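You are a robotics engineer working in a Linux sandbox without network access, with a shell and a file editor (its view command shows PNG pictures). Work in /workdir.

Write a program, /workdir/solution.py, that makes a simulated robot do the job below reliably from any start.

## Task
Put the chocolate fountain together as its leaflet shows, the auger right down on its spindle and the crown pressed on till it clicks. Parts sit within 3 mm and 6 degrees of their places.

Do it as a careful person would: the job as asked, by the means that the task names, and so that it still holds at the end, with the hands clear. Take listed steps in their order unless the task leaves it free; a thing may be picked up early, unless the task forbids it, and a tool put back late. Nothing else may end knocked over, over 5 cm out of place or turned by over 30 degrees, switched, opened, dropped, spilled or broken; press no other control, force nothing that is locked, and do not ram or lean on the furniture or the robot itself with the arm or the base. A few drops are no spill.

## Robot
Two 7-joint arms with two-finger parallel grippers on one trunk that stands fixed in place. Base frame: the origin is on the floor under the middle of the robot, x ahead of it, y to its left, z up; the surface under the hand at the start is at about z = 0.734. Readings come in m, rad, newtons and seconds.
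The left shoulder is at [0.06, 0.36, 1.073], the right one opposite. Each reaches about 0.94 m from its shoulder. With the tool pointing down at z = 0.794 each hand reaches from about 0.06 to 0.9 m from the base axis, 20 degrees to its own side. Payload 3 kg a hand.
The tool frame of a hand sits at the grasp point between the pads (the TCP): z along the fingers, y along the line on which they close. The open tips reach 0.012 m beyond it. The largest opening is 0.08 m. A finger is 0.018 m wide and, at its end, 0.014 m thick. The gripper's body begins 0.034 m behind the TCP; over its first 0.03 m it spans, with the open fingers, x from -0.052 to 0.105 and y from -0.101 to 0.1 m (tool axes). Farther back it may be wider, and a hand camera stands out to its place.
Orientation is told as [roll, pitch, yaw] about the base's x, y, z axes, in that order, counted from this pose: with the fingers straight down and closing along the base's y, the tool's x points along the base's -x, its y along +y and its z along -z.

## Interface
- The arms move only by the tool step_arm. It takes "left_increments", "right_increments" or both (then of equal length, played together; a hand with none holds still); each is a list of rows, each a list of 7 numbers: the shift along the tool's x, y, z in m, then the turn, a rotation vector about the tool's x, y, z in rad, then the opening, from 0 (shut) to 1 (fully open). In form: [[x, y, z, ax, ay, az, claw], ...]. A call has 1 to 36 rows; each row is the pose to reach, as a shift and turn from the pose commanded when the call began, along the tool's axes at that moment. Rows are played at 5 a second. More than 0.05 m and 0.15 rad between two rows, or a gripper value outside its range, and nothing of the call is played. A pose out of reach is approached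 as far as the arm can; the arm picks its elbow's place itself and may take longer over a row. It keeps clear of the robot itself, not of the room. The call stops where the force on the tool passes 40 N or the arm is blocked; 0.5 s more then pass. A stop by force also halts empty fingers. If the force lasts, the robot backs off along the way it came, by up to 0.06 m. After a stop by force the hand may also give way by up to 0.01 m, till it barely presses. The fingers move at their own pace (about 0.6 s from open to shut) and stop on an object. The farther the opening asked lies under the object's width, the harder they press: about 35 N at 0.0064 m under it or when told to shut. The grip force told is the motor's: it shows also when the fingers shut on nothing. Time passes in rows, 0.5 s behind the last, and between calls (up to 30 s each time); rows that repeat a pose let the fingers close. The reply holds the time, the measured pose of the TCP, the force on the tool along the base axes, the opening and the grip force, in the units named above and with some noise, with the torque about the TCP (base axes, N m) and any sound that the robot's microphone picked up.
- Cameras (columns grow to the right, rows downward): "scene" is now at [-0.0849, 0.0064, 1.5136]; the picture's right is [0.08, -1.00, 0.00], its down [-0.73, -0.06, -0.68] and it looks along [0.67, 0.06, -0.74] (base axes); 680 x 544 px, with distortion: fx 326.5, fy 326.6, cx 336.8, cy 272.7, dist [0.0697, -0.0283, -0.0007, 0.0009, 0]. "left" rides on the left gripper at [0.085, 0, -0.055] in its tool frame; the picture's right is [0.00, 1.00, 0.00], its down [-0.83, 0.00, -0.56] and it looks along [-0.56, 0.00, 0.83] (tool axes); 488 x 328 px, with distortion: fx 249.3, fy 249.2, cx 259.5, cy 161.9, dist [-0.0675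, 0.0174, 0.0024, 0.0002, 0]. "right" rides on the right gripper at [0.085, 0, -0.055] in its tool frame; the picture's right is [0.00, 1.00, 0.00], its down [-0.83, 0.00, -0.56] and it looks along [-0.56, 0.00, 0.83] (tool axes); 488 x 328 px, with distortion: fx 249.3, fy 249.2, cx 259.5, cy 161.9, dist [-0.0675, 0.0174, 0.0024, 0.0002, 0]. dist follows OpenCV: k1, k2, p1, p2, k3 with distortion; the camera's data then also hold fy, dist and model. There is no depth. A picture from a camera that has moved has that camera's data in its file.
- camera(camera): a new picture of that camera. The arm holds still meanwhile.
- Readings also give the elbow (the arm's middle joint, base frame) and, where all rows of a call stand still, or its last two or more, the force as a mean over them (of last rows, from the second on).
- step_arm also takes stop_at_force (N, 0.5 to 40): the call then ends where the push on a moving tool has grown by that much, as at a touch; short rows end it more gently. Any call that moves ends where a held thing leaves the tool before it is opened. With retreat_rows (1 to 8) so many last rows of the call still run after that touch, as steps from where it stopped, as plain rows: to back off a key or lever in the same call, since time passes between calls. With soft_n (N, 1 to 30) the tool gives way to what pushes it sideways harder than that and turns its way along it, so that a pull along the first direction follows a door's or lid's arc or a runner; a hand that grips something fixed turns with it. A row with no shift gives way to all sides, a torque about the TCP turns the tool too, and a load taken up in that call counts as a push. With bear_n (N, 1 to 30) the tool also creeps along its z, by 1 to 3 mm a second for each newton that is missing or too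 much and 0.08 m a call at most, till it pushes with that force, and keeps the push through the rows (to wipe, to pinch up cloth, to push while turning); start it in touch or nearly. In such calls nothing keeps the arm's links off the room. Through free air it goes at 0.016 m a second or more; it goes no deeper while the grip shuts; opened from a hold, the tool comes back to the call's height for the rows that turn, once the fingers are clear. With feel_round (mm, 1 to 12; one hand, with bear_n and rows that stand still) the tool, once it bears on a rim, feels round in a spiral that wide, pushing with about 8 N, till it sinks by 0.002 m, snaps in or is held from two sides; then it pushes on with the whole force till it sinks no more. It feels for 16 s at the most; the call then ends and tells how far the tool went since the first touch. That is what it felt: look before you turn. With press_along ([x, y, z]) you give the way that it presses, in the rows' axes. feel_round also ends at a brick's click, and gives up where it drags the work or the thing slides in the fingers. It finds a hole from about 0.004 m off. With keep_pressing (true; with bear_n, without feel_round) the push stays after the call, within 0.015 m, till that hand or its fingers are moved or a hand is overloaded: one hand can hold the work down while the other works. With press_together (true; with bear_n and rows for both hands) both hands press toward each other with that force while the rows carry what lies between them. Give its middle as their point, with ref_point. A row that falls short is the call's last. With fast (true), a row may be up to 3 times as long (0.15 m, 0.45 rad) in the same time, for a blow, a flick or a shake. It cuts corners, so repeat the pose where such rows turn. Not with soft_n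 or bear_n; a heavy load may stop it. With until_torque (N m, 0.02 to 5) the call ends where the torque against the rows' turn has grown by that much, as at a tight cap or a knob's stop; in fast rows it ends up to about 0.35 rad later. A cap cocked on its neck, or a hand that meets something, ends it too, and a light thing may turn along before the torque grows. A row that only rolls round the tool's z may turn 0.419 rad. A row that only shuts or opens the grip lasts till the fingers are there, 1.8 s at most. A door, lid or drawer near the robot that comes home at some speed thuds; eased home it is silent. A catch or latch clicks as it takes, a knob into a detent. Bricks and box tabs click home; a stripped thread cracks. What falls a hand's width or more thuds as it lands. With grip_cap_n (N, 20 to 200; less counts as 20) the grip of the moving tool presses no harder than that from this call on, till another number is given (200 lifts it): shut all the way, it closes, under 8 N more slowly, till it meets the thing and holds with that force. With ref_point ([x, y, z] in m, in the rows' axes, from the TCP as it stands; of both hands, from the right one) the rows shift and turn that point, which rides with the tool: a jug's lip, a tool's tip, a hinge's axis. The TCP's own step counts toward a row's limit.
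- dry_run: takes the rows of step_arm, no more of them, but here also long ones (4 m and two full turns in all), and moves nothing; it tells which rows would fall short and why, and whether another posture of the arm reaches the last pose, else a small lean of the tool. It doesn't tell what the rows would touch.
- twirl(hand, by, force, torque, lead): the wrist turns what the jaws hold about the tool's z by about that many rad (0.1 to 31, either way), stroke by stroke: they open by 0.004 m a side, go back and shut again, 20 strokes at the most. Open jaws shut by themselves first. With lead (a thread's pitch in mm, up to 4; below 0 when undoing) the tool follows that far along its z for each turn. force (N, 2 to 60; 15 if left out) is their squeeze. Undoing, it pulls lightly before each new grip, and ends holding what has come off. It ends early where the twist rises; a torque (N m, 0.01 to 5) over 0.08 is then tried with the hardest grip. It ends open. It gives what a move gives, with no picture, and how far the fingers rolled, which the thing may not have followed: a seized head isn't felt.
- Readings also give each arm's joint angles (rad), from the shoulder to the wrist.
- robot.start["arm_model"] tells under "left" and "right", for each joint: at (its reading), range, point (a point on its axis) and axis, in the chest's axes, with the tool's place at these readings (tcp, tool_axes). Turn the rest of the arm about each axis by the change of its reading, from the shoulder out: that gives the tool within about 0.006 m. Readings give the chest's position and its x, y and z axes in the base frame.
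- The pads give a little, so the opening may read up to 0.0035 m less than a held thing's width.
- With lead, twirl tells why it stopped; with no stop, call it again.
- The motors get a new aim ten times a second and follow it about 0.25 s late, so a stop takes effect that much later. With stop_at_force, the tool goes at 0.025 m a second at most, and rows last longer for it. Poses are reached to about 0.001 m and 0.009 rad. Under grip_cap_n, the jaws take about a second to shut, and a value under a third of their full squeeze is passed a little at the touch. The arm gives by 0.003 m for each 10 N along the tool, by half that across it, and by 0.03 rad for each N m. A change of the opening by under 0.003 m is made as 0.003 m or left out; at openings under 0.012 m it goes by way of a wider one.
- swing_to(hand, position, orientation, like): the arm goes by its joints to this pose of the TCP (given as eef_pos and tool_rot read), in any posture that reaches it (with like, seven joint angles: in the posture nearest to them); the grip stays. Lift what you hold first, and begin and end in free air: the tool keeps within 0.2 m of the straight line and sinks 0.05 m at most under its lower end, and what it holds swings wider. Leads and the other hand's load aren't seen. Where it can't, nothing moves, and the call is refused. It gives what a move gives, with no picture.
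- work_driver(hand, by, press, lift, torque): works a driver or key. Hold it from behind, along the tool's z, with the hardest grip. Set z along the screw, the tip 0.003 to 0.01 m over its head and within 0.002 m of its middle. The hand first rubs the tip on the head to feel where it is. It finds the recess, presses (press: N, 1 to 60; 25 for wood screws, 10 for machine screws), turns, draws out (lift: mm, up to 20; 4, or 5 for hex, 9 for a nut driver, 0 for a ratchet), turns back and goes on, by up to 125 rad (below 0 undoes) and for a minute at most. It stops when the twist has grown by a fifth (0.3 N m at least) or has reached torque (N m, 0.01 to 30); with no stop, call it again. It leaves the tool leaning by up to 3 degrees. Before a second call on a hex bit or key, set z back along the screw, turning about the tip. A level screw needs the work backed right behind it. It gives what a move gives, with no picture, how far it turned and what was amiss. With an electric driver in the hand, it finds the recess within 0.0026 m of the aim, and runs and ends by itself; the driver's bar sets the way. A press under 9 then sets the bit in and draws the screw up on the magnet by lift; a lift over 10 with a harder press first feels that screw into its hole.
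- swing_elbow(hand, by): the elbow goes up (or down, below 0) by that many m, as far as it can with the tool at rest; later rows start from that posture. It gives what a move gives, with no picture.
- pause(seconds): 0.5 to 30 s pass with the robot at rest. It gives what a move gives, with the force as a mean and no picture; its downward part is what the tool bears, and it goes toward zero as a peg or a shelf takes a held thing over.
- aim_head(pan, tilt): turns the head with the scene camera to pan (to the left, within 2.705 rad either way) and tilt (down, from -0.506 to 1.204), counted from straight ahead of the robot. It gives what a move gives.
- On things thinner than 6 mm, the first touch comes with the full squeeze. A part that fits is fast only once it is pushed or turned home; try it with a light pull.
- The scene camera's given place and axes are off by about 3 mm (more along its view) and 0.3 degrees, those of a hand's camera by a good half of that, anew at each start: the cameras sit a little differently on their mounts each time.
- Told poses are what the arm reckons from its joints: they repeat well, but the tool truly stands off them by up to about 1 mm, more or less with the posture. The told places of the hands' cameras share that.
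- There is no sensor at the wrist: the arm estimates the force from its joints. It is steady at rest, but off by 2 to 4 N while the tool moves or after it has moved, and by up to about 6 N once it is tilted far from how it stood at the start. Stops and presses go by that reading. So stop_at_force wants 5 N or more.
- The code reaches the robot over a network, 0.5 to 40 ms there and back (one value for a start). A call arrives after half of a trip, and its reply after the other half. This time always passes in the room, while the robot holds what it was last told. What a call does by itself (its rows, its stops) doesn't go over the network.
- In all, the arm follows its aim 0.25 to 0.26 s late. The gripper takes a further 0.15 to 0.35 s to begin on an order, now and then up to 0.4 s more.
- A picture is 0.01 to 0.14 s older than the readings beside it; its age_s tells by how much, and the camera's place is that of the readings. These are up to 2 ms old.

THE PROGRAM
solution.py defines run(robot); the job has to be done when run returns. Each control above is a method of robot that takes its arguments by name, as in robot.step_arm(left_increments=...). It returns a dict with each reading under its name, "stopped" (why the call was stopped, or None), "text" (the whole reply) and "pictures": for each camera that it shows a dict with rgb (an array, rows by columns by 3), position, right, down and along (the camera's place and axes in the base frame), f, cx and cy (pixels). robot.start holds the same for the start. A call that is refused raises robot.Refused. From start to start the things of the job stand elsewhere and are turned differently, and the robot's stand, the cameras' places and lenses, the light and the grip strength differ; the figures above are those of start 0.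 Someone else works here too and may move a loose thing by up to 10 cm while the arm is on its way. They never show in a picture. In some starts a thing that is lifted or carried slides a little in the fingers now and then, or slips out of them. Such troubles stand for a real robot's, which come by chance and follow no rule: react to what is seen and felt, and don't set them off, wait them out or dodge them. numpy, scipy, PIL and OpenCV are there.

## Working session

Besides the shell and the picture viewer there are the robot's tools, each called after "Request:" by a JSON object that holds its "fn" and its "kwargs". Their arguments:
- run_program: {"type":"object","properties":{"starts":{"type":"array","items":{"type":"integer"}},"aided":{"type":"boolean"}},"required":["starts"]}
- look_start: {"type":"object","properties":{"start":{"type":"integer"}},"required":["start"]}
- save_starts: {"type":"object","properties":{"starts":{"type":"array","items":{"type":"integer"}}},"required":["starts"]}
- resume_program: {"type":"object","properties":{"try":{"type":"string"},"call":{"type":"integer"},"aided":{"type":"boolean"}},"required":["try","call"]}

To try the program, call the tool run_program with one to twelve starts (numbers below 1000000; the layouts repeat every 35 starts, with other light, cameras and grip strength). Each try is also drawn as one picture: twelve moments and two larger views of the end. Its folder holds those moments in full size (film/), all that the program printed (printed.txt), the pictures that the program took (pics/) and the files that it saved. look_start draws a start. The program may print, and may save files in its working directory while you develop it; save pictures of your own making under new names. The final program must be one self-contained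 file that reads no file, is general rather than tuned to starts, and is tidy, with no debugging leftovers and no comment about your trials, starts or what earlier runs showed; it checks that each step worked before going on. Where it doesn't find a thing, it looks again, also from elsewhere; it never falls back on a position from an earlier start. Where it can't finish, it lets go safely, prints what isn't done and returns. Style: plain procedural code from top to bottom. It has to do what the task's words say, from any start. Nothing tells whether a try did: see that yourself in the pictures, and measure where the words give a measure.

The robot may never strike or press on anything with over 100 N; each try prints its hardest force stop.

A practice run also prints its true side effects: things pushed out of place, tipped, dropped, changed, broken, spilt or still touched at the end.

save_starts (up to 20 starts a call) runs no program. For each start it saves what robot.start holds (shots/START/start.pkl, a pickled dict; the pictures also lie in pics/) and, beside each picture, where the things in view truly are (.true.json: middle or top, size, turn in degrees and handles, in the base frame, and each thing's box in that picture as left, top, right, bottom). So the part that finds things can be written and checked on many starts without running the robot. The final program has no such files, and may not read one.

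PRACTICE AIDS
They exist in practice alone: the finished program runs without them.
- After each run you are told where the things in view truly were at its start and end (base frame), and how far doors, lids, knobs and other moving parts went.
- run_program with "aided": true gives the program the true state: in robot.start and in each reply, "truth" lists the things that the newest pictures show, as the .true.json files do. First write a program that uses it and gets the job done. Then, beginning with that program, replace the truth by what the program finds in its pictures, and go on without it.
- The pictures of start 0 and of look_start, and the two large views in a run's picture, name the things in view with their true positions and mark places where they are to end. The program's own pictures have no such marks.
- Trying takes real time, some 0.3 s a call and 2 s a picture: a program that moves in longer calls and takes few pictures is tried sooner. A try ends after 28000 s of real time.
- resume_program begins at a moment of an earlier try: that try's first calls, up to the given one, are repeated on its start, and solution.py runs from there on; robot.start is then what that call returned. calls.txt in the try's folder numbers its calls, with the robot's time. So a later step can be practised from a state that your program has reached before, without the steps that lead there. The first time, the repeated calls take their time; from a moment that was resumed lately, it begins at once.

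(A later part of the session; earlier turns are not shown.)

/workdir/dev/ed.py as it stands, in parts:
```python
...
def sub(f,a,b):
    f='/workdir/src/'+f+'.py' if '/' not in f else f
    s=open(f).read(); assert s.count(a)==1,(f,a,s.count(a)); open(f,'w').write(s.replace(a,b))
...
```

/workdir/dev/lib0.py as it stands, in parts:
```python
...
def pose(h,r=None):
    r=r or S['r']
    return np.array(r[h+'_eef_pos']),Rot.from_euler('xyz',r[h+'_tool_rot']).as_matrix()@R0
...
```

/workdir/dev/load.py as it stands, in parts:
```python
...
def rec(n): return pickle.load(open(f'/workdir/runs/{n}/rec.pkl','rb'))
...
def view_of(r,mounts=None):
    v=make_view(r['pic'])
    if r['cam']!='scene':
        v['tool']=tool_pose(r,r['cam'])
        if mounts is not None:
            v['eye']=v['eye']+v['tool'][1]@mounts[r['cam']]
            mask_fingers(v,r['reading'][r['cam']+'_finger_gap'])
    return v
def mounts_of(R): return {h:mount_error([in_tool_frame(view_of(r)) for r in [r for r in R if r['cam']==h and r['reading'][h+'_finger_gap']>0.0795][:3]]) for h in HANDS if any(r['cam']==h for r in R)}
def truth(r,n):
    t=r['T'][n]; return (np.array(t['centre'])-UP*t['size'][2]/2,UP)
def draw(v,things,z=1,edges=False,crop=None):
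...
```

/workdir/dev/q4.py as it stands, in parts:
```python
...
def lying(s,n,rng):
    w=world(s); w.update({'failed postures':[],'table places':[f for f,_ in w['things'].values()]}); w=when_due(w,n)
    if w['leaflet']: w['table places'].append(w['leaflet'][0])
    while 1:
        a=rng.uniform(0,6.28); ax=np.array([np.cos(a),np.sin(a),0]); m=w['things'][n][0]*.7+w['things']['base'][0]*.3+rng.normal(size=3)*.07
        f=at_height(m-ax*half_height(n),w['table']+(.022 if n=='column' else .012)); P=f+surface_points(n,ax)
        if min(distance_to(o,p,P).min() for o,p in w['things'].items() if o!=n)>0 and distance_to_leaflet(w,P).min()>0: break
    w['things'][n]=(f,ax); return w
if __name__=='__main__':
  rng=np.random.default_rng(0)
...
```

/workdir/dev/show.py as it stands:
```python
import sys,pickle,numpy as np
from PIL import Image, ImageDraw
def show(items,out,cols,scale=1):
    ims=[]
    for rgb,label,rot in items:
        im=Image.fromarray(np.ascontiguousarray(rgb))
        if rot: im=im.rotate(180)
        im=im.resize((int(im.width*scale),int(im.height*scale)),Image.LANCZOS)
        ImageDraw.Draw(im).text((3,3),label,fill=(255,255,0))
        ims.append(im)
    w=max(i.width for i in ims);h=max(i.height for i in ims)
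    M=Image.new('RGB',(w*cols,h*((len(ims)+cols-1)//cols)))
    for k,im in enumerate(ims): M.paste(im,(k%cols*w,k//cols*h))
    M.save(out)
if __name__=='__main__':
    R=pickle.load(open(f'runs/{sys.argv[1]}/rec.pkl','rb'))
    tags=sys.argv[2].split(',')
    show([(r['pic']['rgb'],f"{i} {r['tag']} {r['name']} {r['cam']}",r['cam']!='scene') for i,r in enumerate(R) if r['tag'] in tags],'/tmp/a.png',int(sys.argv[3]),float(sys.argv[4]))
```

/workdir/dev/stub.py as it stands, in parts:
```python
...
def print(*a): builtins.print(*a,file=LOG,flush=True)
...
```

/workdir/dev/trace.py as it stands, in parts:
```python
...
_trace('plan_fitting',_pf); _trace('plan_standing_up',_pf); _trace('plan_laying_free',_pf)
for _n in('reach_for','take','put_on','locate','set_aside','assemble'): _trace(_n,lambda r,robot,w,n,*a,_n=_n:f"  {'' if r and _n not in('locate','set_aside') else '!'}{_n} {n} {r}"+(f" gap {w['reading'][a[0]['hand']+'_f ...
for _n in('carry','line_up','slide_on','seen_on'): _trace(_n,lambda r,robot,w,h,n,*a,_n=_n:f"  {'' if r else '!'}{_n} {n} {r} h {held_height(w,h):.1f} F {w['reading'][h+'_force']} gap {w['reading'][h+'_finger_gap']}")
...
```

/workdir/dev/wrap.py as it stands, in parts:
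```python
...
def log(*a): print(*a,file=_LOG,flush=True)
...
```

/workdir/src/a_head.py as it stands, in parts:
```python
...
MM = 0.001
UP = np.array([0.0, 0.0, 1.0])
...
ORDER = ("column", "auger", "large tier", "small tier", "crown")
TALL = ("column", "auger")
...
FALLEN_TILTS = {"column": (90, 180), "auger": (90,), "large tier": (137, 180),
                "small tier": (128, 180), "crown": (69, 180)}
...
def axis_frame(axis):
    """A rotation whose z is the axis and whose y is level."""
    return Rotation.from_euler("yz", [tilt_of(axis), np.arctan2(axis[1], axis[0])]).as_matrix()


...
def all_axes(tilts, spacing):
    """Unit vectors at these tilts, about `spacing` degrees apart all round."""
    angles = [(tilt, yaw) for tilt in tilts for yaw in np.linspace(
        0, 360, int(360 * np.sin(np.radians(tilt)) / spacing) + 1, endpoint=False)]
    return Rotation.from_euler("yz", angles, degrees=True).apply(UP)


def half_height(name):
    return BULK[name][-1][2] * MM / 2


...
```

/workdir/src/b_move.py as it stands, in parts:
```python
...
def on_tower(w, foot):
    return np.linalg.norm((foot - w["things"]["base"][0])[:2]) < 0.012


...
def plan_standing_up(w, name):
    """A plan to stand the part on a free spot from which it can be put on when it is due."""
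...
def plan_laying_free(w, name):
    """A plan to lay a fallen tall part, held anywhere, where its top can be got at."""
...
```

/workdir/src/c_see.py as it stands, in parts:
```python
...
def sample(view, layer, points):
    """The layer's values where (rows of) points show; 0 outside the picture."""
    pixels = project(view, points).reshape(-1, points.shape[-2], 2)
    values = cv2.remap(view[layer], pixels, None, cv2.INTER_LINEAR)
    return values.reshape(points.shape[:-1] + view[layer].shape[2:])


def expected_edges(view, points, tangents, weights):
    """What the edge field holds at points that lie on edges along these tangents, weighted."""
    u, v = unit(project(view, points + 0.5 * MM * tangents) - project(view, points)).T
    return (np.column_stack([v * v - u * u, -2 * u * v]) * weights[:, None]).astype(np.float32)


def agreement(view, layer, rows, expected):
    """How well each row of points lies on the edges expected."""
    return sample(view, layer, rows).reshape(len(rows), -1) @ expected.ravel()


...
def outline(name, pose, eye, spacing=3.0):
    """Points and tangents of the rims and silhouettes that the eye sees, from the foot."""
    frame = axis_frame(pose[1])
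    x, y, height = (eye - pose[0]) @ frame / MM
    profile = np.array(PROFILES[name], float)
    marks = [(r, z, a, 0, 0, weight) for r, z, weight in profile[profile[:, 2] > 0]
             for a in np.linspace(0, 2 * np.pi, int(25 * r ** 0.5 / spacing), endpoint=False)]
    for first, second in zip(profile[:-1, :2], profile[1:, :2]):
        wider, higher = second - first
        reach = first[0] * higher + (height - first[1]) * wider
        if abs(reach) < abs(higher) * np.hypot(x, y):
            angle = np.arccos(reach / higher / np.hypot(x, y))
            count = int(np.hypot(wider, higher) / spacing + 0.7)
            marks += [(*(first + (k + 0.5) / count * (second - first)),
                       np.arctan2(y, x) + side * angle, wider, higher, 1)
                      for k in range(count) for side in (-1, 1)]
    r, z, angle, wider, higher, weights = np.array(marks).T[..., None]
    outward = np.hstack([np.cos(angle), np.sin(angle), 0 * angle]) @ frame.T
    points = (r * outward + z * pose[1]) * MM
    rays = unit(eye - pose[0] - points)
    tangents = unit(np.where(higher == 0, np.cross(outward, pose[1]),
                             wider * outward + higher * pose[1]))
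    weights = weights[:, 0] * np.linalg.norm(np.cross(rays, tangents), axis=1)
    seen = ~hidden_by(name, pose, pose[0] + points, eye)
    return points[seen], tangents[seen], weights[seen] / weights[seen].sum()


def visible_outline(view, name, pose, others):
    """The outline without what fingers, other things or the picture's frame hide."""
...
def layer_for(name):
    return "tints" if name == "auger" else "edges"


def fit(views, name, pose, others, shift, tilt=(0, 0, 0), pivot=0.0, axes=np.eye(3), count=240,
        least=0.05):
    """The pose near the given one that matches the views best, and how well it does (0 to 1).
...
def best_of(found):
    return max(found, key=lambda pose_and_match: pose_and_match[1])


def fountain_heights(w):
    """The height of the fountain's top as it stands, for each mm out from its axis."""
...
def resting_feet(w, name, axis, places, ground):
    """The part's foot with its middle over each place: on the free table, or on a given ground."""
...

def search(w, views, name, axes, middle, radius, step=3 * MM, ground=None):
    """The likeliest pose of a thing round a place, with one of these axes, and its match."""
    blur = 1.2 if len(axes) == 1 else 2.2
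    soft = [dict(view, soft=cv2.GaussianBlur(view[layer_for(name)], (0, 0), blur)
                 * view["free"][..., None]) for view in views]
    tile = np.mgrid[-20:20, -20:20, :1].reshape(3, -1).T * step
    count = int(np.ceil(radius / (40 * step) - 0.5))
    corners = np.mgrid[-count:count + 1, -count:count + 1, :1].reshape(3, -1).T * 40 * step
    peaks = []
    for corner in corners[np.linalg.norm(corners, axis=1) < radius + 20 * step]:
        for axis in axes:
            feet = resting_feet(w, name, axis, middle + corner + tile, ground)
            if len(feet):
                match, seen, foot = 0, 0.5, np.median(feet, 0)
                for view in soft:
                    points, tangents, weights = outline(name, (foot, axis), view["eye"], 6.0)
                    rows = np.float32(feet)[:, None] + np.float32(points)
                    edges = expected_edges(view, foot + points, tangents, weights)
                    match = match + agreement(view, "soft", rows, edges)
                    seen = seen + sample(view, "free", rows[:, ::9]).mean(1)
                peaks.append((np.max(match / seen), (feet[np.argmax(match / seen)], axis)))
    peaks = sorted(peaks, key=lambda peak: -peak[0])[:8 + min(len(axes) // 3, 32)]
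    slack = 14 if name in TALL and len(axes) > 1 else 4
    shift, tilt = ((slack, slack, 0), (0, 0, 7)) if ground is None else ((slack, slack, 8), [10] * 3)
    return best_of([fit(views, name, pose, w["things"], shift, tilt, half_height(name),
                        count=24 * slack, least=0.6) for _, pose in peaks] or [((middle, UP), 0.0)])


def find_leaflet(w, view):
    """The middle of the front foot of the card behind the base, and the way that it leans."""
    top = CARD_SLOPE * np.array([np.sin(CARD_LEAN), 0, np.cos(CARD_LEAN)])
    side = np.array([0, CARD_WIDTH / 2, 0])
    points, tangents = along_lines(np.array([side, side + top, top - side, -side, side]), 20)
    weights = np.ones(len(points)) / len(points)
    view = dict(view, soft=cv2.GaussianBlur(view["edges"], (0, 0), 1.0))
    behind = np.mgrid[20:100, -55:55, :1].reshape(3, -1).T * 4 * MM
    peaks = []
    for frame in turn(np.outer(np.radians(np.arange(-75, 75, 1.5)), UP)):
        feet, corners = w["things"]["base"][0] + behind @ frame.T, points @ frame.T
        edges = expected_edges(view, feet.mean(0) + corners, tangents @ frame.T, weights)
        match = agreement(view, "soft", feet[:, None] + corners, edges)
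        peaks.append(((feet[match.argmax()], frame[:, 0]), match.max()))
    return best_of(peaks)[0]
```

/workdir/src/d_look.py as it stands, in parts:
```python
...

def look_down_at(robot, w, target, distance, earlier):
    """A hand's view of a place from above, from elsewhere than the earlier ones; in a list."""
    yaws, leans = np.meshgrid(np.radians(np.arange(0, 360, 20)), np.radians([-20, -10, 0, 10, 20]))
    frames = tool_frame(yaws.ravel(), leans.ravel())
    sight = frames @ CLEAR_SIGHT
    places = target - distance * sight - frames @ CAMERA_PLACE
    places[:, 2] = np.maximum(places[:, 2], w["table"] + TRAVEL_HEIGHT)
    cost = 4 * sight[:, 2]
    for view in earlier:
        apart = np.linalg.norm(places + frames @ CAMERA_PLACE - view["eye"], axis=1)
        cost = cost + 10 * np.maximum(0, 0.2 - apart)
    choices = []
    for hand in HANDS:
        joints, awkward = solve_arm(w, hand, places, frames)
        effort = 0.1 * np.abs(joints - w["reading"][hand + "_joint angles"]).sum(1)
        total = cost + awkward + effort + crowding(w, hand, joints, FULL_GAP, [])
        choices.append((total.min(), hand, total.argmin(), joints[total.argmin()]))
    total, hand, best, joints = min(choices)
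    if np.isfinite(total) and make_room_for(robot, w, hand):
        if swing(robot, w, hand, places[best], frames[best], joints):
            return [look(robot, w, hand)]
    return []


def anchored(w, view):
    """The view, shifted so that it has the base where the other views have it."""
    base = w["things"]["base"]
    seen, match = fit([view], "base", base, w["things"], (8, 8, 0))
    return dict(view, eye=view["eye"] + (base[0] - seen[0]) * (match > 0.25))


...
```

View /tmp/a.png

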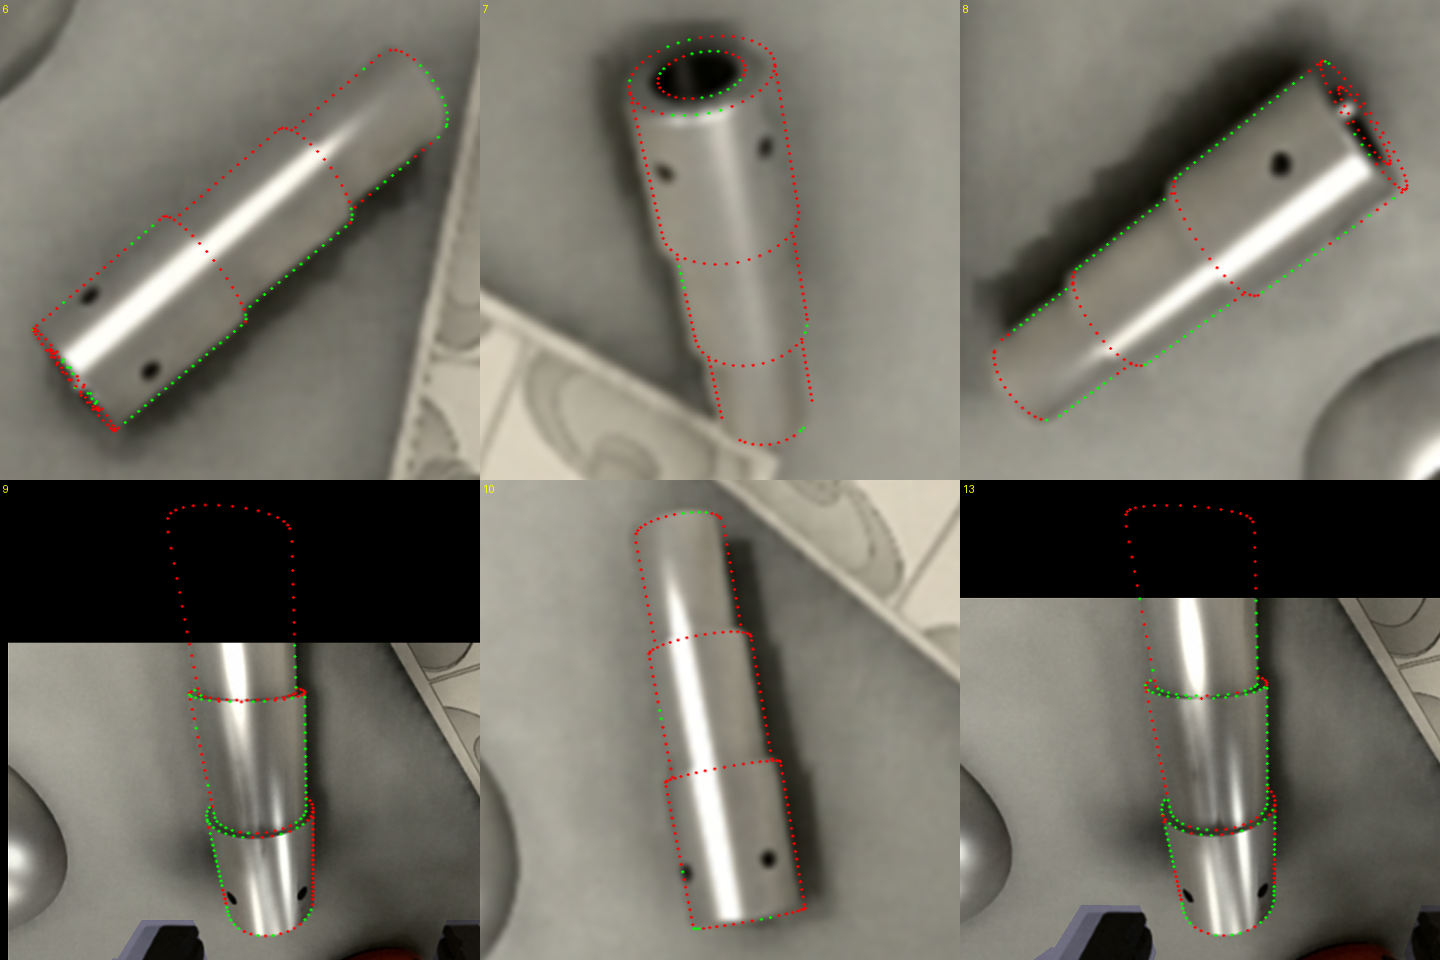

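```bash
cd /workdir && for d in runs/01[2-5]*; do python3 - $d <<'E'
import sys,re
L=open(sys.argv[1]+'/log.txt').read().split('\n'); part=None
for i,l in enumerate(L):
    if l.startswith('PLAN'): part=re.match(r'PLAN \w+ (column|auger|large tier|small tier|crown)',l)[1]
    if 'left the tool' in l or l.startswith('!DROP'):
        f=[x for x in L[i:i+40] if ' find ' in x and x.startswith('!') or 'PLAN' in x][:1]
        print(sys.argv[1][5:],part,'|',' '.join(l.split()[:3]),'|',re.sub(r'err \[.*\]|\[.*','',re.sub(' +',' ',f[0]))[:80] if f else '')
E
done
```

```text
012_start12 column | STOP hold_at move_to | PLAN assemble auger left lean 0 cost 0.1 
012_start16 crown | STOP put_on carry | PLAN assemble crown NONE t 273.3
012_start2 large tier | STOP put_on carry | PLAN assemble large tier left lean -50 cost 0.7 
012_start2 crown | STOP put_on carry | PLAN assemble crown left lean 0 cost 0.1 
012_start3 column | STOP lift_to move_to | PLAN assemble column left lean -28 cost 1.7 
013_start10 large tier | !DROP large tier | ! find large tier m 0.60 tilt 0.0  true tilt 0 r 162 z 19
013_start13 auger | !DROP auger h | ! find auger m 0.41 tilt 0.7  true tilt 0 r 41 z 150
013_start14 auger | !DROP auger h | ! find auger m 0.43 tilt 1.4  true tilt 0 r 40 z 150
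013_start17 crown | !DROP crown h | ! find crown m 0.35 tilt 11.7  true tilt 12 r 78 z 107
013_start18 small tier | !DROP small tier | ! find small tier m 0.45 tilt 0.0  true tilt 0 r 340 z 17
013_start19 auger | !DROP auger h | ! find auger m 0.35 tilt 90.0  true tilt 90 r 107 z 12
013_start20 column | !DROP column h | ! find column m 0.31 tilt 90.0  true tilt 90 r 236 z 21
013_start21 column | !DROP column h | ! find column m 0.29 tilt 86.8  true tilt 85 r 9 z 104
013_start22 large tier | !DROP large tier | ! find large tier m 0.18 tilt 127.5  true tilt 126 r 72 z 118
013_start5 crown | !DROP crown h | ! find crown m 0.43 tilt 0.0  true tilt 0 r 130 z 10
013_start7 small tier | !DROP small tier | ! find small tier m 0.19 tilt 128.0  true tilt 128 r 868 z -703
013_start9 auger | !DROP auger h | ! find auger m 0.45 tilt 0.6  true tilt 0 r 42 z 151
014_start60 column | STOP lift_to move_to | PLAN assemble column right lean 0 cost 0.0 
014_start62 column | STOP put_on carry | PLAN assemble column NONE t 82.2
014_start64 small tier | STOP put_on carry | PLAN assemble small tier left lean -45 cost 0.5 
014_start64 crown | STOP put_on carry | PLAN assemble crown left lean 0 cost 0.6 
014_start64 crown | STOP put_on carry | PLAN assemble crown left lean 0 cost 0.3 
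014_start64 crown | STOP put_on carry | PLAN assemble crown left lean 0 cost 0.1 
014_start67 small tier | STOP put_on carry | PLAN assemble small tier left lean -45 cost 0.4 
014_start67 small tier | STOP put_on carry | PLAN assemble small tier left lean -45 cost 0.4 
014_start67 crown | STOP put_on carry | PLAN assemble crown NONE t 277.4
015_start19 column | !DROP column | ! find column m 0.36 tilt 137.4  true tilt 90 r 190 z 22
015_start20 column | !DROP column | ! find column m 0.40 tilt 140.0  true tilt 90 r 262 z 21
015_start24 auger | !DROP auger | ! find auger m 0.41 tilt 90.0  true tilt 90 r 236 z 11
015_start25 auger | !DROP auger | ! find auger m 0.33 tilt 90.0  true tilt 90 r 176 z 12
015_start26 column | STOP lift_to move_to | ! find column m 0.24 tilt 90.0  true tilt 90 r 238 z 20
015_start26 column | STOP set_down carry | ! find column m 0.25 tilt 90.0  true tilt 90 r 174 z 20
015_start28 auger | !DROP auger | ! find auger m 0.45 tilt 110.9  true tilt 90 r 204 z 11
015_start28 auger | STOP lift_to move_to | ! find auger m 0.48 tilt 0.0  true tilt 0 r 206 z 84
015_start28 auger | STOP lift_to move_to | ! find auger m 0.44 tilt 0.0  true tilt 0 r 206 z 84
```

```bash
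cd /workdir && cat > dev/cases.py <<'E'
from load import *
def cases(prefixes):
    """(run, name, w, [records of consecutive look_down_at views], true centre, tilt)"""
    for d in sorted(sum((glob.glob(f'runs/{p}*') for p in prefixes),[])):
        R=rec(d[5:])
        if 'base' not in R[-1]['T']: continue
        M=None; k=4; last=None
        while k<len(R):
            if R[k]['tag']!='look_down_at': k+=1; continue
            j=k
            while j<len(R) and R[j]['tag']=='look_down_at': j+=1
            n=R[k]['name']; G=R[k:min(j,k+2)]; k0=k; k=j
            if len(G)<2 or not any(n in r['fresh'] for r in G): continue
            T=G[-1]['T']; t=T[n]
            key=(n,tuple(np.round(t['centre'],2)))
            if key==last or t['centre'][2]<.6: continue
            last=key; M=M or mounts_of(R)
            w=dict(things={o:truth(G[-1],o) for o in ('base','stand')+ORDER if o in T and o!=n},table=T['base']['foot_top_z'][0])
            w['done']=[o for o in ORDER[:ORDER.index(n)] if on_tower(w,w['things'][o][0])]
            a=np.radians(T['leaflet']['yaw']+90); b=np.array([np.cos(a),np.sin(a),0]); w['leaflet']=(np.array(T['leaflet']['centre'])-b*0.0965,b)
            yield f'{d[5:]}:{k0}',n,w,[view_of(r,M) for r in G],np.array(t['centre']),t['tilt']
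def err(n,p,c): return np.linalg.norm(p[0]+half_height(n)*p[1]-c)/MM
if __name__=='__main__':
    for tag,n,w,V,c,tilt in cases(sys.argv[1:]):
        if tilt<5: continue
        o=f"{tag} {n} tt{tilt} z{(c[2]-w['table'])/MM:.0f}"
        for anc in (0,1):
            W=[anchored(w,v) for v in V] if anc else V; t0=time.time()
            p,m=search(w,W,n,all_axes(FALLEN_TILTS[n],10),c,.3); t1=time.time()
            q,k=search(w,W,n,all_axes(range(0,181,15),15),c,.3,4*MM,fountain_heights(w))
            o+=f" | table {m:.2f} e{err(n,p,c):.0f} ({t1-t0:.0f}s) fount {k:.2f} e{err(n,q,c):.0f} ({time.time()-t1:.0f}s)"
        print(o,flush=True)
E
(python3 dev/cases.py 013 > /tmp/c1.txt 2>&1 &) ; python3 dev/cases.py 015; cat /tmp/c1.txt
```

```text
015_start19:6 column tt90 z22 | table 0.26 e0 (13s) fount 0.37 e303 (24s) | table 0.29 e330 (13s) fount 0.37 e299 (26s)
015_start20:6 column tt90 z22 | table 0.41 e2 (16s) fount 0.40 e356 (19s) | table 0.47 e373 (15s) fount 0.42 e352 (29s)
015_start24:12 auger tt90 z12 | table 0.45 e1 (12s) fount 0.20 e348 (15s) | table 0.47 e1 (11s) fount 0.21 e361 (16s)
015_start25:12 auger tt90 z13 | table 0.36 e1 (10s) fount 0.34 e260 (25s) | table 0.39 e1 (9s) fount 0.33 e261 (21s)
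015_start25:57 auger tt90 z12 | table 0.41 e393 (12s) fount 0.24 e314 (21s) | table 0.40 e1 (10s) fount 0.25 e320 (26s)
015_start26:6 column tt90 z22 | table 0.27 e13 (14s) fount 0.30 e348 (19s) | table 0.33 e1 (12s) fount 0.29 e347 (19s)
015_start26:23 column tt90 z22 | table 0.26 e1 (12s) fount 0.21 e288 (26s) | table 0.32 e1 (10s) fount 0.21 e183 (11s)
015_start26:28 column tt90 z22 | table 0.30 e416 (11s) fount 0.26 e294 (11s) | table 0.32 e1 (10s) fount 0.24 e211 (10s)
015_start28:12 auger tt90 z12 | table 0.34 e2 (9s) fount 0.52 e315 (8s) | table 0.37 e0 (9s) fount 0.48 e313 (8s)
013_start17:27 crown tt12 z108 | table 0.28 e230 (6s) fount 0.41 e0 (20s) | table 0.28 e233 (9s) fount 0.40 e1 (26s)
013_start19:20 auger tt90 z12 | table 0.38 e1 (11s) fount 0.39 e2 (18s) | table 0.39 e1 (11s) fount 0.39 e1 (15s)
013_start20:6 column tt90 z22 | table 0.31 e20 (18s) fount 0.31 e364 (28s) | table 0.32 e0 (17s) fount 0.31 e354 (23s)
013_start21:6 column tt85 z104 | table 0.26 e383 (12s) fount 0.27 e8 (31s) | table 0.26 e386 (11s) fount 0.35 e1 (25s)
013_start22:17 large tier tt126 z119 | table 0.23 e415 (5s) fount 0.24 e9 (17s) | table 0.23 e415 (6s) fount 0.41 e0 (24s)
013_start22:25 large tier tt144 z29 | table 0.30 e2 (6s) fount 0.21 e131 (8s) | table 0.30 e2 (5s) fount 0.16 e143 (16s)
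013_start9:44 auger tt131 z60 | table 0.34 e275 (11s) fount 0.51 e3 (19s) | table 0.34 e277 (10s) fount 0.53 e1 (30s)
```

```bash
cd /workdir && cat > dev/w2.py <<'E'
from cases import *
I=[]
for tag,n,w,V,c,tilt in cases(['015_start19','015_start20','015_start28']):
    if tilt<5: continue
    W=[anchored(w,v) for v in V]
    p,m=search(w,W,n,all_axes(FALLEN_TILTS[n],10),c,.3)
    q,k=search(w,W,n,all_axes(range(0,181,15),15),c,.3,4*MM,fountain_heights(w))
    I+=[(draw(v,[(n,p),(n,q)],z=.75),tag,0) for v in W]
show(I,'/tmp/a.png',2)
E
python3 dev/w2.py
```

```text
(no output)
```

View /tmp/a.png

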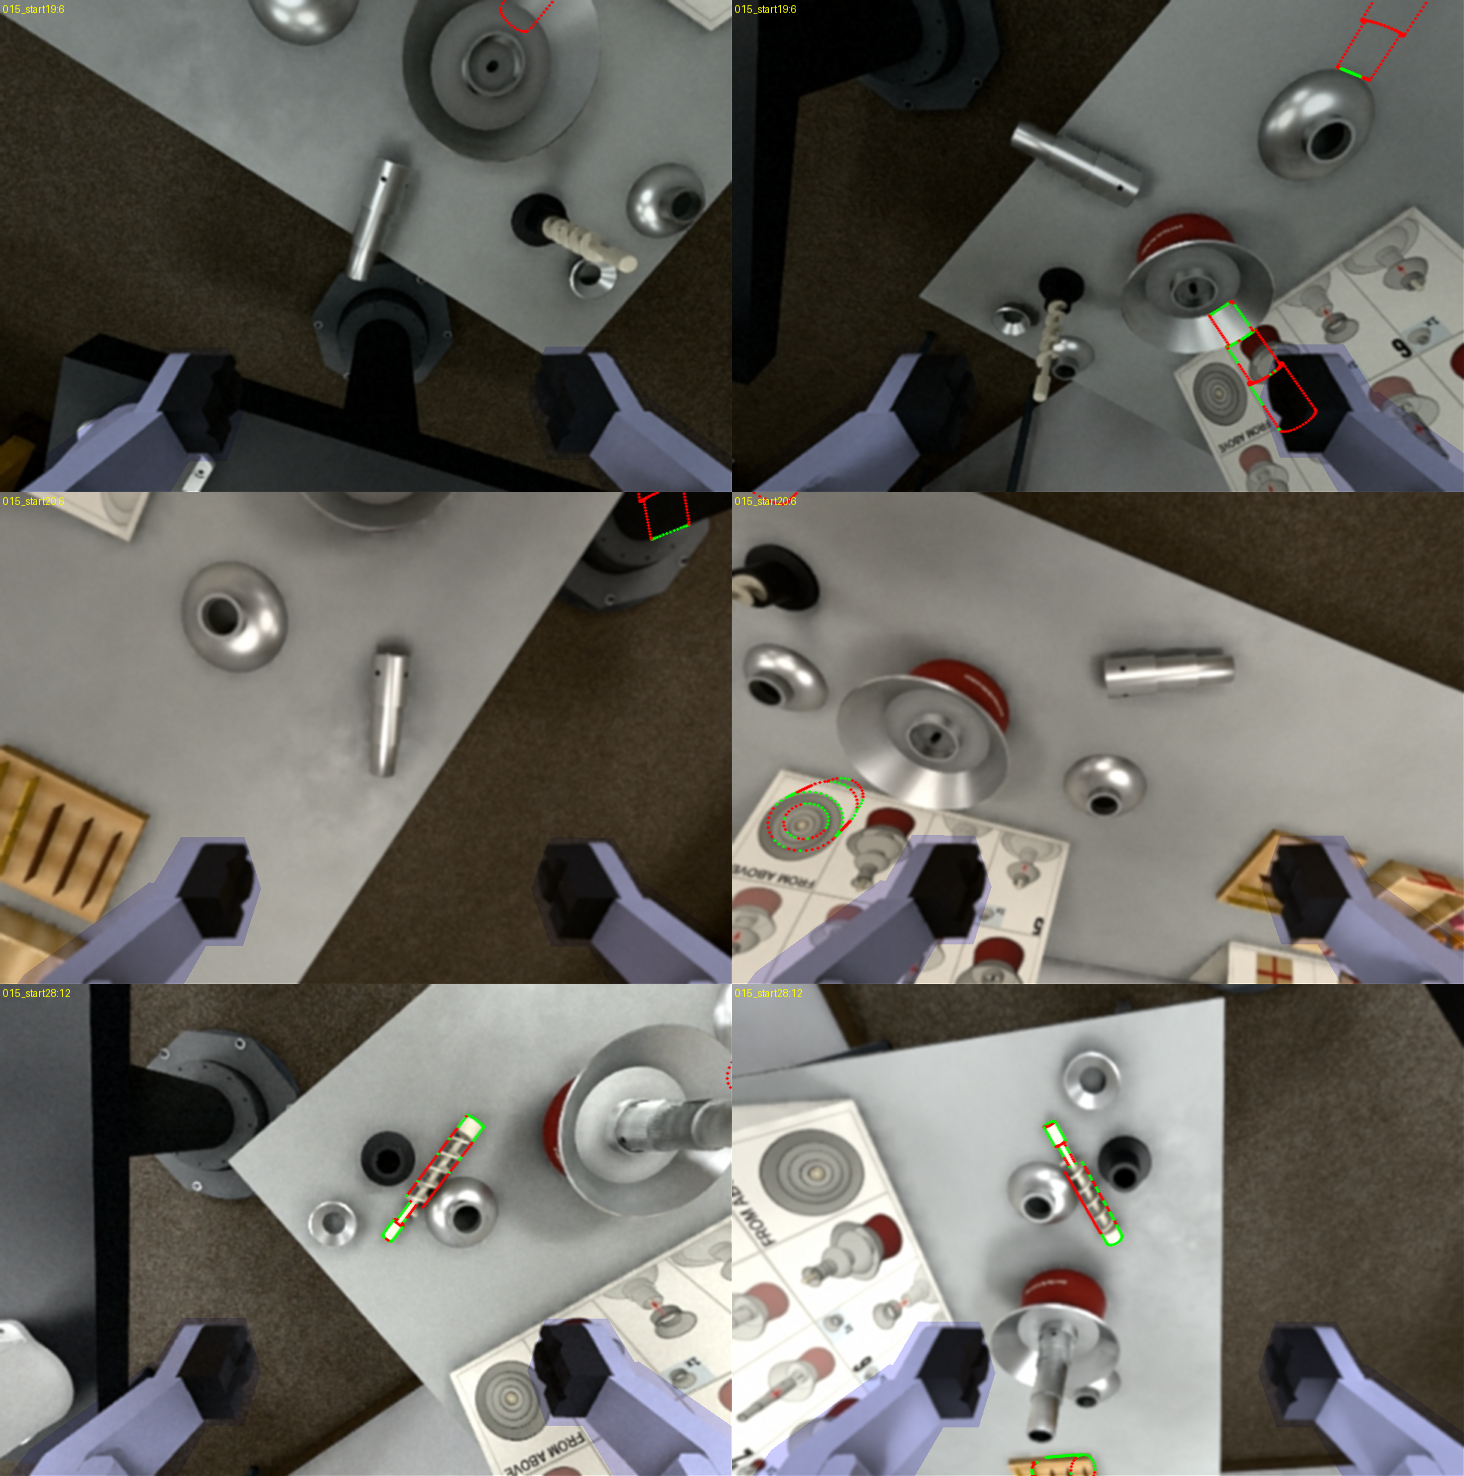

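```bash
cd /workdir && cat dev/ed.py && python3 - <<'E'
import sys; sys.path.insert(0,'dev')
from ed import *
sub('c_see','least=0.6) for _, pose in peaks]','least=min(0.75 * len(views), 1.5)) for _, pose in peaks]')
sub('c_see','match, seen, foot = 0, 0.5, np','match, seen, foot = 0, 1.0, np')
E
sed -i 's/for anc in (0,1)/for anc in (1,)/' dev/cases.py
(python3 dev/cases.py 013 > /tmp/c1.txt 2>&1 &) ; python3 dev/cases.py 015; cat /tmp/c1.txt
```

```text
import re
def sub(f,a,b):
    f='/workdir/src/'+f+'.py' if '/' not in f else f
    s=open(f).read(); assert s.count(a)==1,(f,a,s.count(a)); open(f,'w').write(s.replace(a,b))
def redef(f,name,text):
    f='/workdir/src/'+f+'.py'
    s=open(f).read(); a=s.index('def '+name+'('); m=re.search(r'\n\n\n(?=\S)',s[a:]); b=a+m.start()+1 if m else len(s)
    open(f,'w').write(s[:a]+(text.strip('\n')+'\n'+s[b:] if text.strip() else s[b:].lstrip('\n')))
015_start19:6 column tt90 z22 | table 0.17 e22 (14s) fount 0.27 e294 (22s)
015_start20:6 column tt90 z22 | table 0.41 e1 (16s) fount 0.27 e356 (28s)
015_start24:12 auger tt90 z12 | table 0.47 e1 (10s) fount 0.21 e368 (14s)
015_start25:12 auger tt90 z13 | table 0.39 e1 (10s) fount 0.21 e256 (16s)
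015_start25:57 auger tt90 z12 | table 0.40 e1 (14s) fount 0.24 e274 (22s)
015_start26:6 column tt90 z22 | table 0.33 e1 (10s) fount 0.21 e282 (21s)
015_start26:23 column tt90 z22 | table 0.32 e1 (9s) fount 0.21 e183 (9s)
015_start26:28 column tt90 z22 | table 0.32 e1 (9s) fount 0.24 e211 (10s)
015_start28:12 auger tt90 z12 | table 0.37 e0 (8s) fount 0.23 e146 (8s)
013_start17:27 crown tt12 z108 | table 0.19 e232 (7s) fount 0.40 e1 (14s)
013_start19:20 auger tt90 z12 | table 0.39 e1 (9s) fount 0.39 e1 (15s)
013_start20:6 column tt90 z22 | table 0.32 e0 (14s) fount 0.21 e263 (23s)
013_start21:6 column tt85 z104 | table 0.21 e386 (13s) fount 0.35 e1 (28s)
013_start22:17 large tier tt126 z119 | table 0.15 e415 (7s) fount 0.41 e0 (11s)
013_start22:25 large tier tt144 z29 | table 0.30 e2 (7s) fount 0.16 e143 (18s)
013_start9:44 auger tt131 z60 | table 0.26 e278 (9s) fount 0.53 e1 (19s)
```

```bash
cd /workdir && cat > dev/w2.py <<'E'
from cases import *
I=[]
for tag,n,w,V,c,tilt in cases(['015_start19']):
    if tilt<5: continue
    W=[anchored(w,v) for v in V]
    print([(a['eye']-b['eye'])/MM for a,b in zip(V,W)])
    p,m=best_of([fit(W,n,(c-.07*ax,ax),w['things'],(2,2,0),(0,0,3),.07,count=48) for ax in all_axes([90],5)]); print(m,p[1])
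    for v in W:
        q,m=fit([v],n,p,w['things'],(3,3,0),(0,0,2),.07); print(m,(q[0]-p[0])/MM,visible_outline(v,n,p,w['things'])[2])
    I+=[(draw(v,[(n,p)],crop=400,edges=e),tag,0) for v in W for e in (0,1)]
    q,m=search(w,W,n,all_axes(FALLEN_TILTS[n],10),c,.03); print(m,q[1],err(n,q,c))
show(I,'/tmp/a.png',4)
E
python3 dev/w2.py
```

```text
[array([1.63, 0.04, 0.  ]), array([ 0.67, -0.67,  0.  ])]
0.2553982835793451 [-1.   -0.02  0.  ]
0.19981244849721833 [-0.24  0.04  0.  ] 1.0
0.3308123645986649 [0.04 0.19 0.  ] 0.9999999999999998
0.17355192986306353 [-1.   -0.08  0.  ] 21.572821799307494
```

View /tmp/a.png

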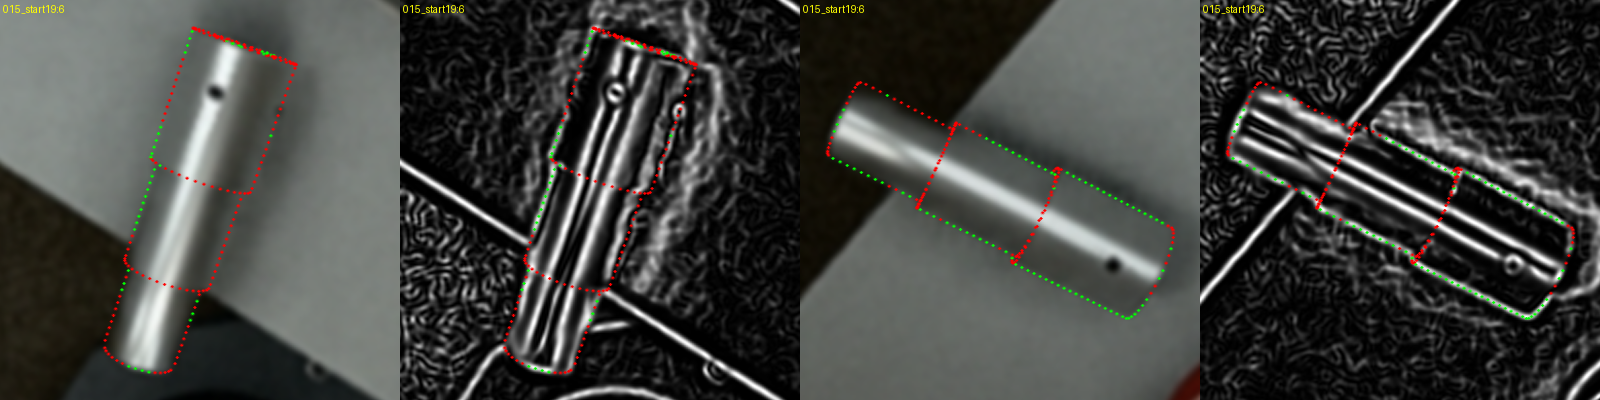

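```bash
cd /workdir && python3 - <<'E'
import sys; sys.path.insert(0,'dev')
from ed import *
sub('c_see','''    weights = weights[:, 0] * np.linalg.norm(np.cross(rays, tangents), axis=1)
''','''    weights = weights[:, 0] * np.linalg.norm(np.cross(rays, tangents), axis=1)
    weights *= np.where(higher[:, 0] == 0, np.clip(3 * np.abs(rays @ pose[1]), 0.3, 1), 1)
''')
E
sed -i 's/FALLEN_TILTS\[n\],10)/FALLEN_TILTS[n],SP)/; s/^def cases/SP=int(os.environ.get("SP",5))\ndef cases/' dev/cases.py
(SP=10 python3 dev/cases.py 015 013_start2 > /tmp/c1.txt 2>&1 &) ; python3 dev/cases.py 015 013_start2; echo; cat /tmp/c1.txt
```

```text
013_start20:6 column tt90 z22 | table 0.32 e20 (27s) fount 0.21 e263 (23s)
013_start21:6 column tt85 z104 | table 0.22 e307 (21s) fount 0.39 e1 (28s)
013_start22:17 large tier tt126 z119 | table 0.16 e314 (14s) fount 0.40 e0 (17s)
013_start22:25 large tier tt144 z29 | table 0.31 e2 (9s) fount 0.20 e106 (13s)
015_start19:6 column tt90 z22 | table 0.31 e1 (29s) fount 0.27 e294 (29s)
015_start20:6 column tt90 z22 | table 0.44 e1 (28s) fount 0.27 e356 (22s)
015_start24:12 auger tt90 z12 | table 0.46 e1 (24s) fount 0.21 e368 (17s)
015_start25:12 auger tt90 z13 | table 0.35 e1 (23s) fount 0.21 e256 (16s)
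015_start25:57 auger tt90 z12 | table 0.38 e1 (21s) fount 0.24 e274 (23s)
015_start26:6 column tt90 z22 | table 0.36 e1 (20s) fount 0.21 e282 (26s)
015_start26:23 column tt90 z22 | table 0.37 e1 (18s) fount 0.20 e196 (10s)
015_start26:28 column tt90 z22 | table 0.35 e1 (18s) fount 0.22 e195 (10s)
015_start28:12 auger tt90 z12 | table 0.36 e0 (18s) fount 0.23 e146 (8s)

013_start20:6 column tt90 z22 | table 0.35 e0 (13s) fount 0.21 e263 (32s)
013_start21:6 column tt85 z104 | table 0.23 e301 (11s) fount 0.39 e1 (35s)
013_start22:17 large tier tt126 z119 | table 0.15 e93 (7s) fount 0.40 e0 (9s)
013_start22:25 large tier tt144 z29 | table 0.30 e2 (5s) fount 0.20 e106 (16s)
015_start19:6 column tt90 z22 | table 0.23 e24 (14s) fount 0.27 e294 (19s)
015_start20:6 column tt90 z22 | table 0.44 e1 (13s) fount 0.27 e356 (31s)
015_start24:12 auger tt90 z12 | table 0.47 e1 (8s) fount 0.21 e368 (16s)
015_start25:12 auger tt90 z13 | table 0.35 e1 (14s) fount 0.21 e256 (23s)
015_start25:57 auger tt90 z12 | table 0.38 e1 (9s) fount 0.24 e274 (15s)
015_start26:6 column tt90 z22 | table 0.36 e1 (11s) fount 0.21 e282 (15s)
015_start26:23 column tt90 z22 | table 0.37 e1 (15s) fount 0.20 e196 (26s)
015_start26:28 column tt90 z22 | table 0.35 e1 (11s) fount 0.22 e195 (32s)
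015_start28:12 auger tt90 z12 | table 0.36 e0 (8s) fount 0.23 e146 (22s)
```

```bash
cd /workdir && python3 - <<'E'
import sys; sys.path.insert(0,'dev')
from ed import *
s=open('src/c_see.py').read()
a=s.index('def search('); b=s.index('def find_leaflet')
new='''def likely_poses(w, views, name, axes, middle, radius, step, ground):
    """The poses that match best on a coarse grid round a place, with these axes."""
    blur = 1.2 if len(axes) == 1 else 2.2
    soft = [dict(view, soft=cv2.GaussianBlur(view[layer_for(name)], (0, 0), blur)
                 * view["free"][..., None]) for view in views]
    tile = np.mgrid[-20:20, -20:20, :1].reshape(3, -1).T * step
    count = int(np.ceil(radius / (40 * step) - 0.5))
    corners = np.mgrid[-count:count + 1, -count:count + 1, :1].reshape(3, -1).T * 40 * step
    peaks = []
    for corner in corners[np.linalg.norm(corners, axis=1) < radius + 20 * step]:
        for axis in axes:
            feet = resting_feet(w, name, axis, middle + corner + tile, ground)
            if len(feet):
                match, seen, foot = 0, 1.0, np.median(feet, 0)
                for view in soft:
                    points, tangents, weights = outline(name, (foot, axis), view["eye"], 6.0)
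                    rows = np.float32(feet)[:, None] + np.float32(points)
                    edges = expected_edges(view, foot + points, tangents, weights)
                    match = match + agreement(view, "soft", rows, edges)
                    seen = seen + sample(view, "free", rows[:, ::9]).mean(1)
                peaks.append((np.max(match / seen), (feet[np.argmax(match / seen)], axis)))
    peaks.sort(key=lambda peak: -peak[0])
    return [pose for _, pose in peaks[:8 + min(len(axes) // 3, 32)]]


def search(w, views, name, axes, middle, radius, step=3 * MM, ground=None):
    """The likeliest pose of a thing round a place, with one of these axes, and its match."""
    things, half, least = w["things"], half_height(name), min(0.75 * len(views), 1.5)
    slack = 14 if name in TALL and len(axes) > 1 else 4
    shift, tilt = (slack, slack, 8), (10, 10, 10)
    if ground is None:
        shift, tilt = (slack, slack, 0), (0, 0, 5)
    found = [((middle, UP), 0.0)]
    for pose in likely_poses(w, views, name, axes, middle, radius, step, ground):
        found.append(fit(views, name, pose, things, shift, tilt, half, count=24 * slack,
                         least=least))
    if name in TALL and len(axes) > 1:
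        for shift in ((0, 2, 50), (0, 25, 4), (0, 2, 50)):
            pose = best_of(found)[0]
            found.append(fit(views, name, pose, things, shift, (2, 0, 0), half,
                             axis_frame(pose[1]).T, 480, least))
    return best_of(found)


'''
open('src/c_see.py','w').write(s[:a]+new+s[b:])
E
cat > dev/q5.py <<'E'
from q4 import *
n=sys.argv[1]; rng=np.random.default_rng(1); res=[]; t0=time.time()
for s in range(35):
    w=lying(s,n,rng)
    r='S' if plan_standing_up(w,n) else 'L' if plan_laying_free(w,n) else '-'
    res.append(r); print(r,end='',flush=True)
print(n,{k:res.count(k) for k in 'SL-'},round(time.time()-t0))
E
(SP=6 python3 dev/cases.py 015 013_start2 > /tmp/c1.txt 2>&1 &) ; timeout 560 python3 dev/q5.py column; echo; cat /tmp/c1.txt
```

```text
S-S-S-SSSSSLSSSSLSS-SSLSL---SSSS-LLcolumn {'S': 21, 'L': 6, '-': 8} 346

013_start20:6 column tt90 z22 | table 0.32 e20 (23s) fount 0.21 e258 (20s)
013_start21:6 column tt85 z104 | table 0.23 e301 (16s) fount 0.39 e1 (20s)
013_start22:17 large tier tt126 z119 | table 0.16 e314 (7s) fount 0.40 e0 (9s)
013_start22:25 large tier tt144 z29 | table 0.31 e2 (8s) fount 0.20 e106 (10s)
015_start19:6 column tt90 z22 | table 0.31 e1 (21s) fount 0.27 e294 (17s)
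015_start20:6 column tt90 z22 | table 0.44 e1 (23s) fount 0.27 e356 (15s)
015_start24:12 auger tt90 z12 | table 0.46 e1 (14s) fount 0.21 e367 (15s)
015_start25:12 auger tt90 z13 | table 0.35 e1 (13s) fount 0.21 e256 (17s)
015_start25:57 auger tt90 z12 | table 0.38 e1 (14s) fount 0.24 e274 (13s)
015_start26:6 column tt90 z22 | table 0.36 e1 (16s) fount 0.21 e282 (16s)
```

```bash
cd /workdir && cat > dev/w2.py <<'E'
from cases import *
I=[]
for tag,n,w,V,c,tilt in cases(['013_start20']):
    if tilt<5: continue
    W=[anchored(w,v) for v in V]
    p,m=best_of([fit(W,n,(c-.07*ax,ax),w['things'],(2,2,0),(0,0,3),.07,count=48) for ax in all_axes([90],5)]); print(m,p[1])
    q,m=search(w,W,n,all_axes(FALLEN_TILTS[n],6),c,.03); print(m,q[1],(q[0]+.07*q[1]-c)/MM)
    I+=[(draw(v,[(n,x)],crop=400),tag,0) for v in W for x in (p,q)]
    for k,x in enumerate(likely_poses(w,W,n,all_axes(FALLEN_TILTS[n],6),c,.03,3*MM,None)[:8]): print(k,x[1],(x[0]+.07*x[1]-c)/MM)
show(I,'/tmp/a.png',4)
E
python3 dev/w2.py
```

```text
0.3533098314573739 [-0.02  1.    0.  ]
0.32080386110251385 [0.02 1.   0.  ] [-11.32 -16.28   0.  ]
0 [0.03 1.   0.  ] [-12. -15.   0.]
1 [-0.08  1.    0.  ] [-12. -18.   0.]
2 [ 0.13 -0.99  0.  ] [-12. -18.   0.]
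3 [-0.18  0.98  0.  ] [-18. -18.   0.]
4 [ 0.03 -1.    0.  ] [-12. -18.   0.]
5 [-0.08 -1.    0.  ] [ -9. -18.   0.]
6 [-0.28  0.96  0.  ] [-21. -18.   0.]
7 [0.13 0.99 0.  ] [ -9. -18.   0.]
```

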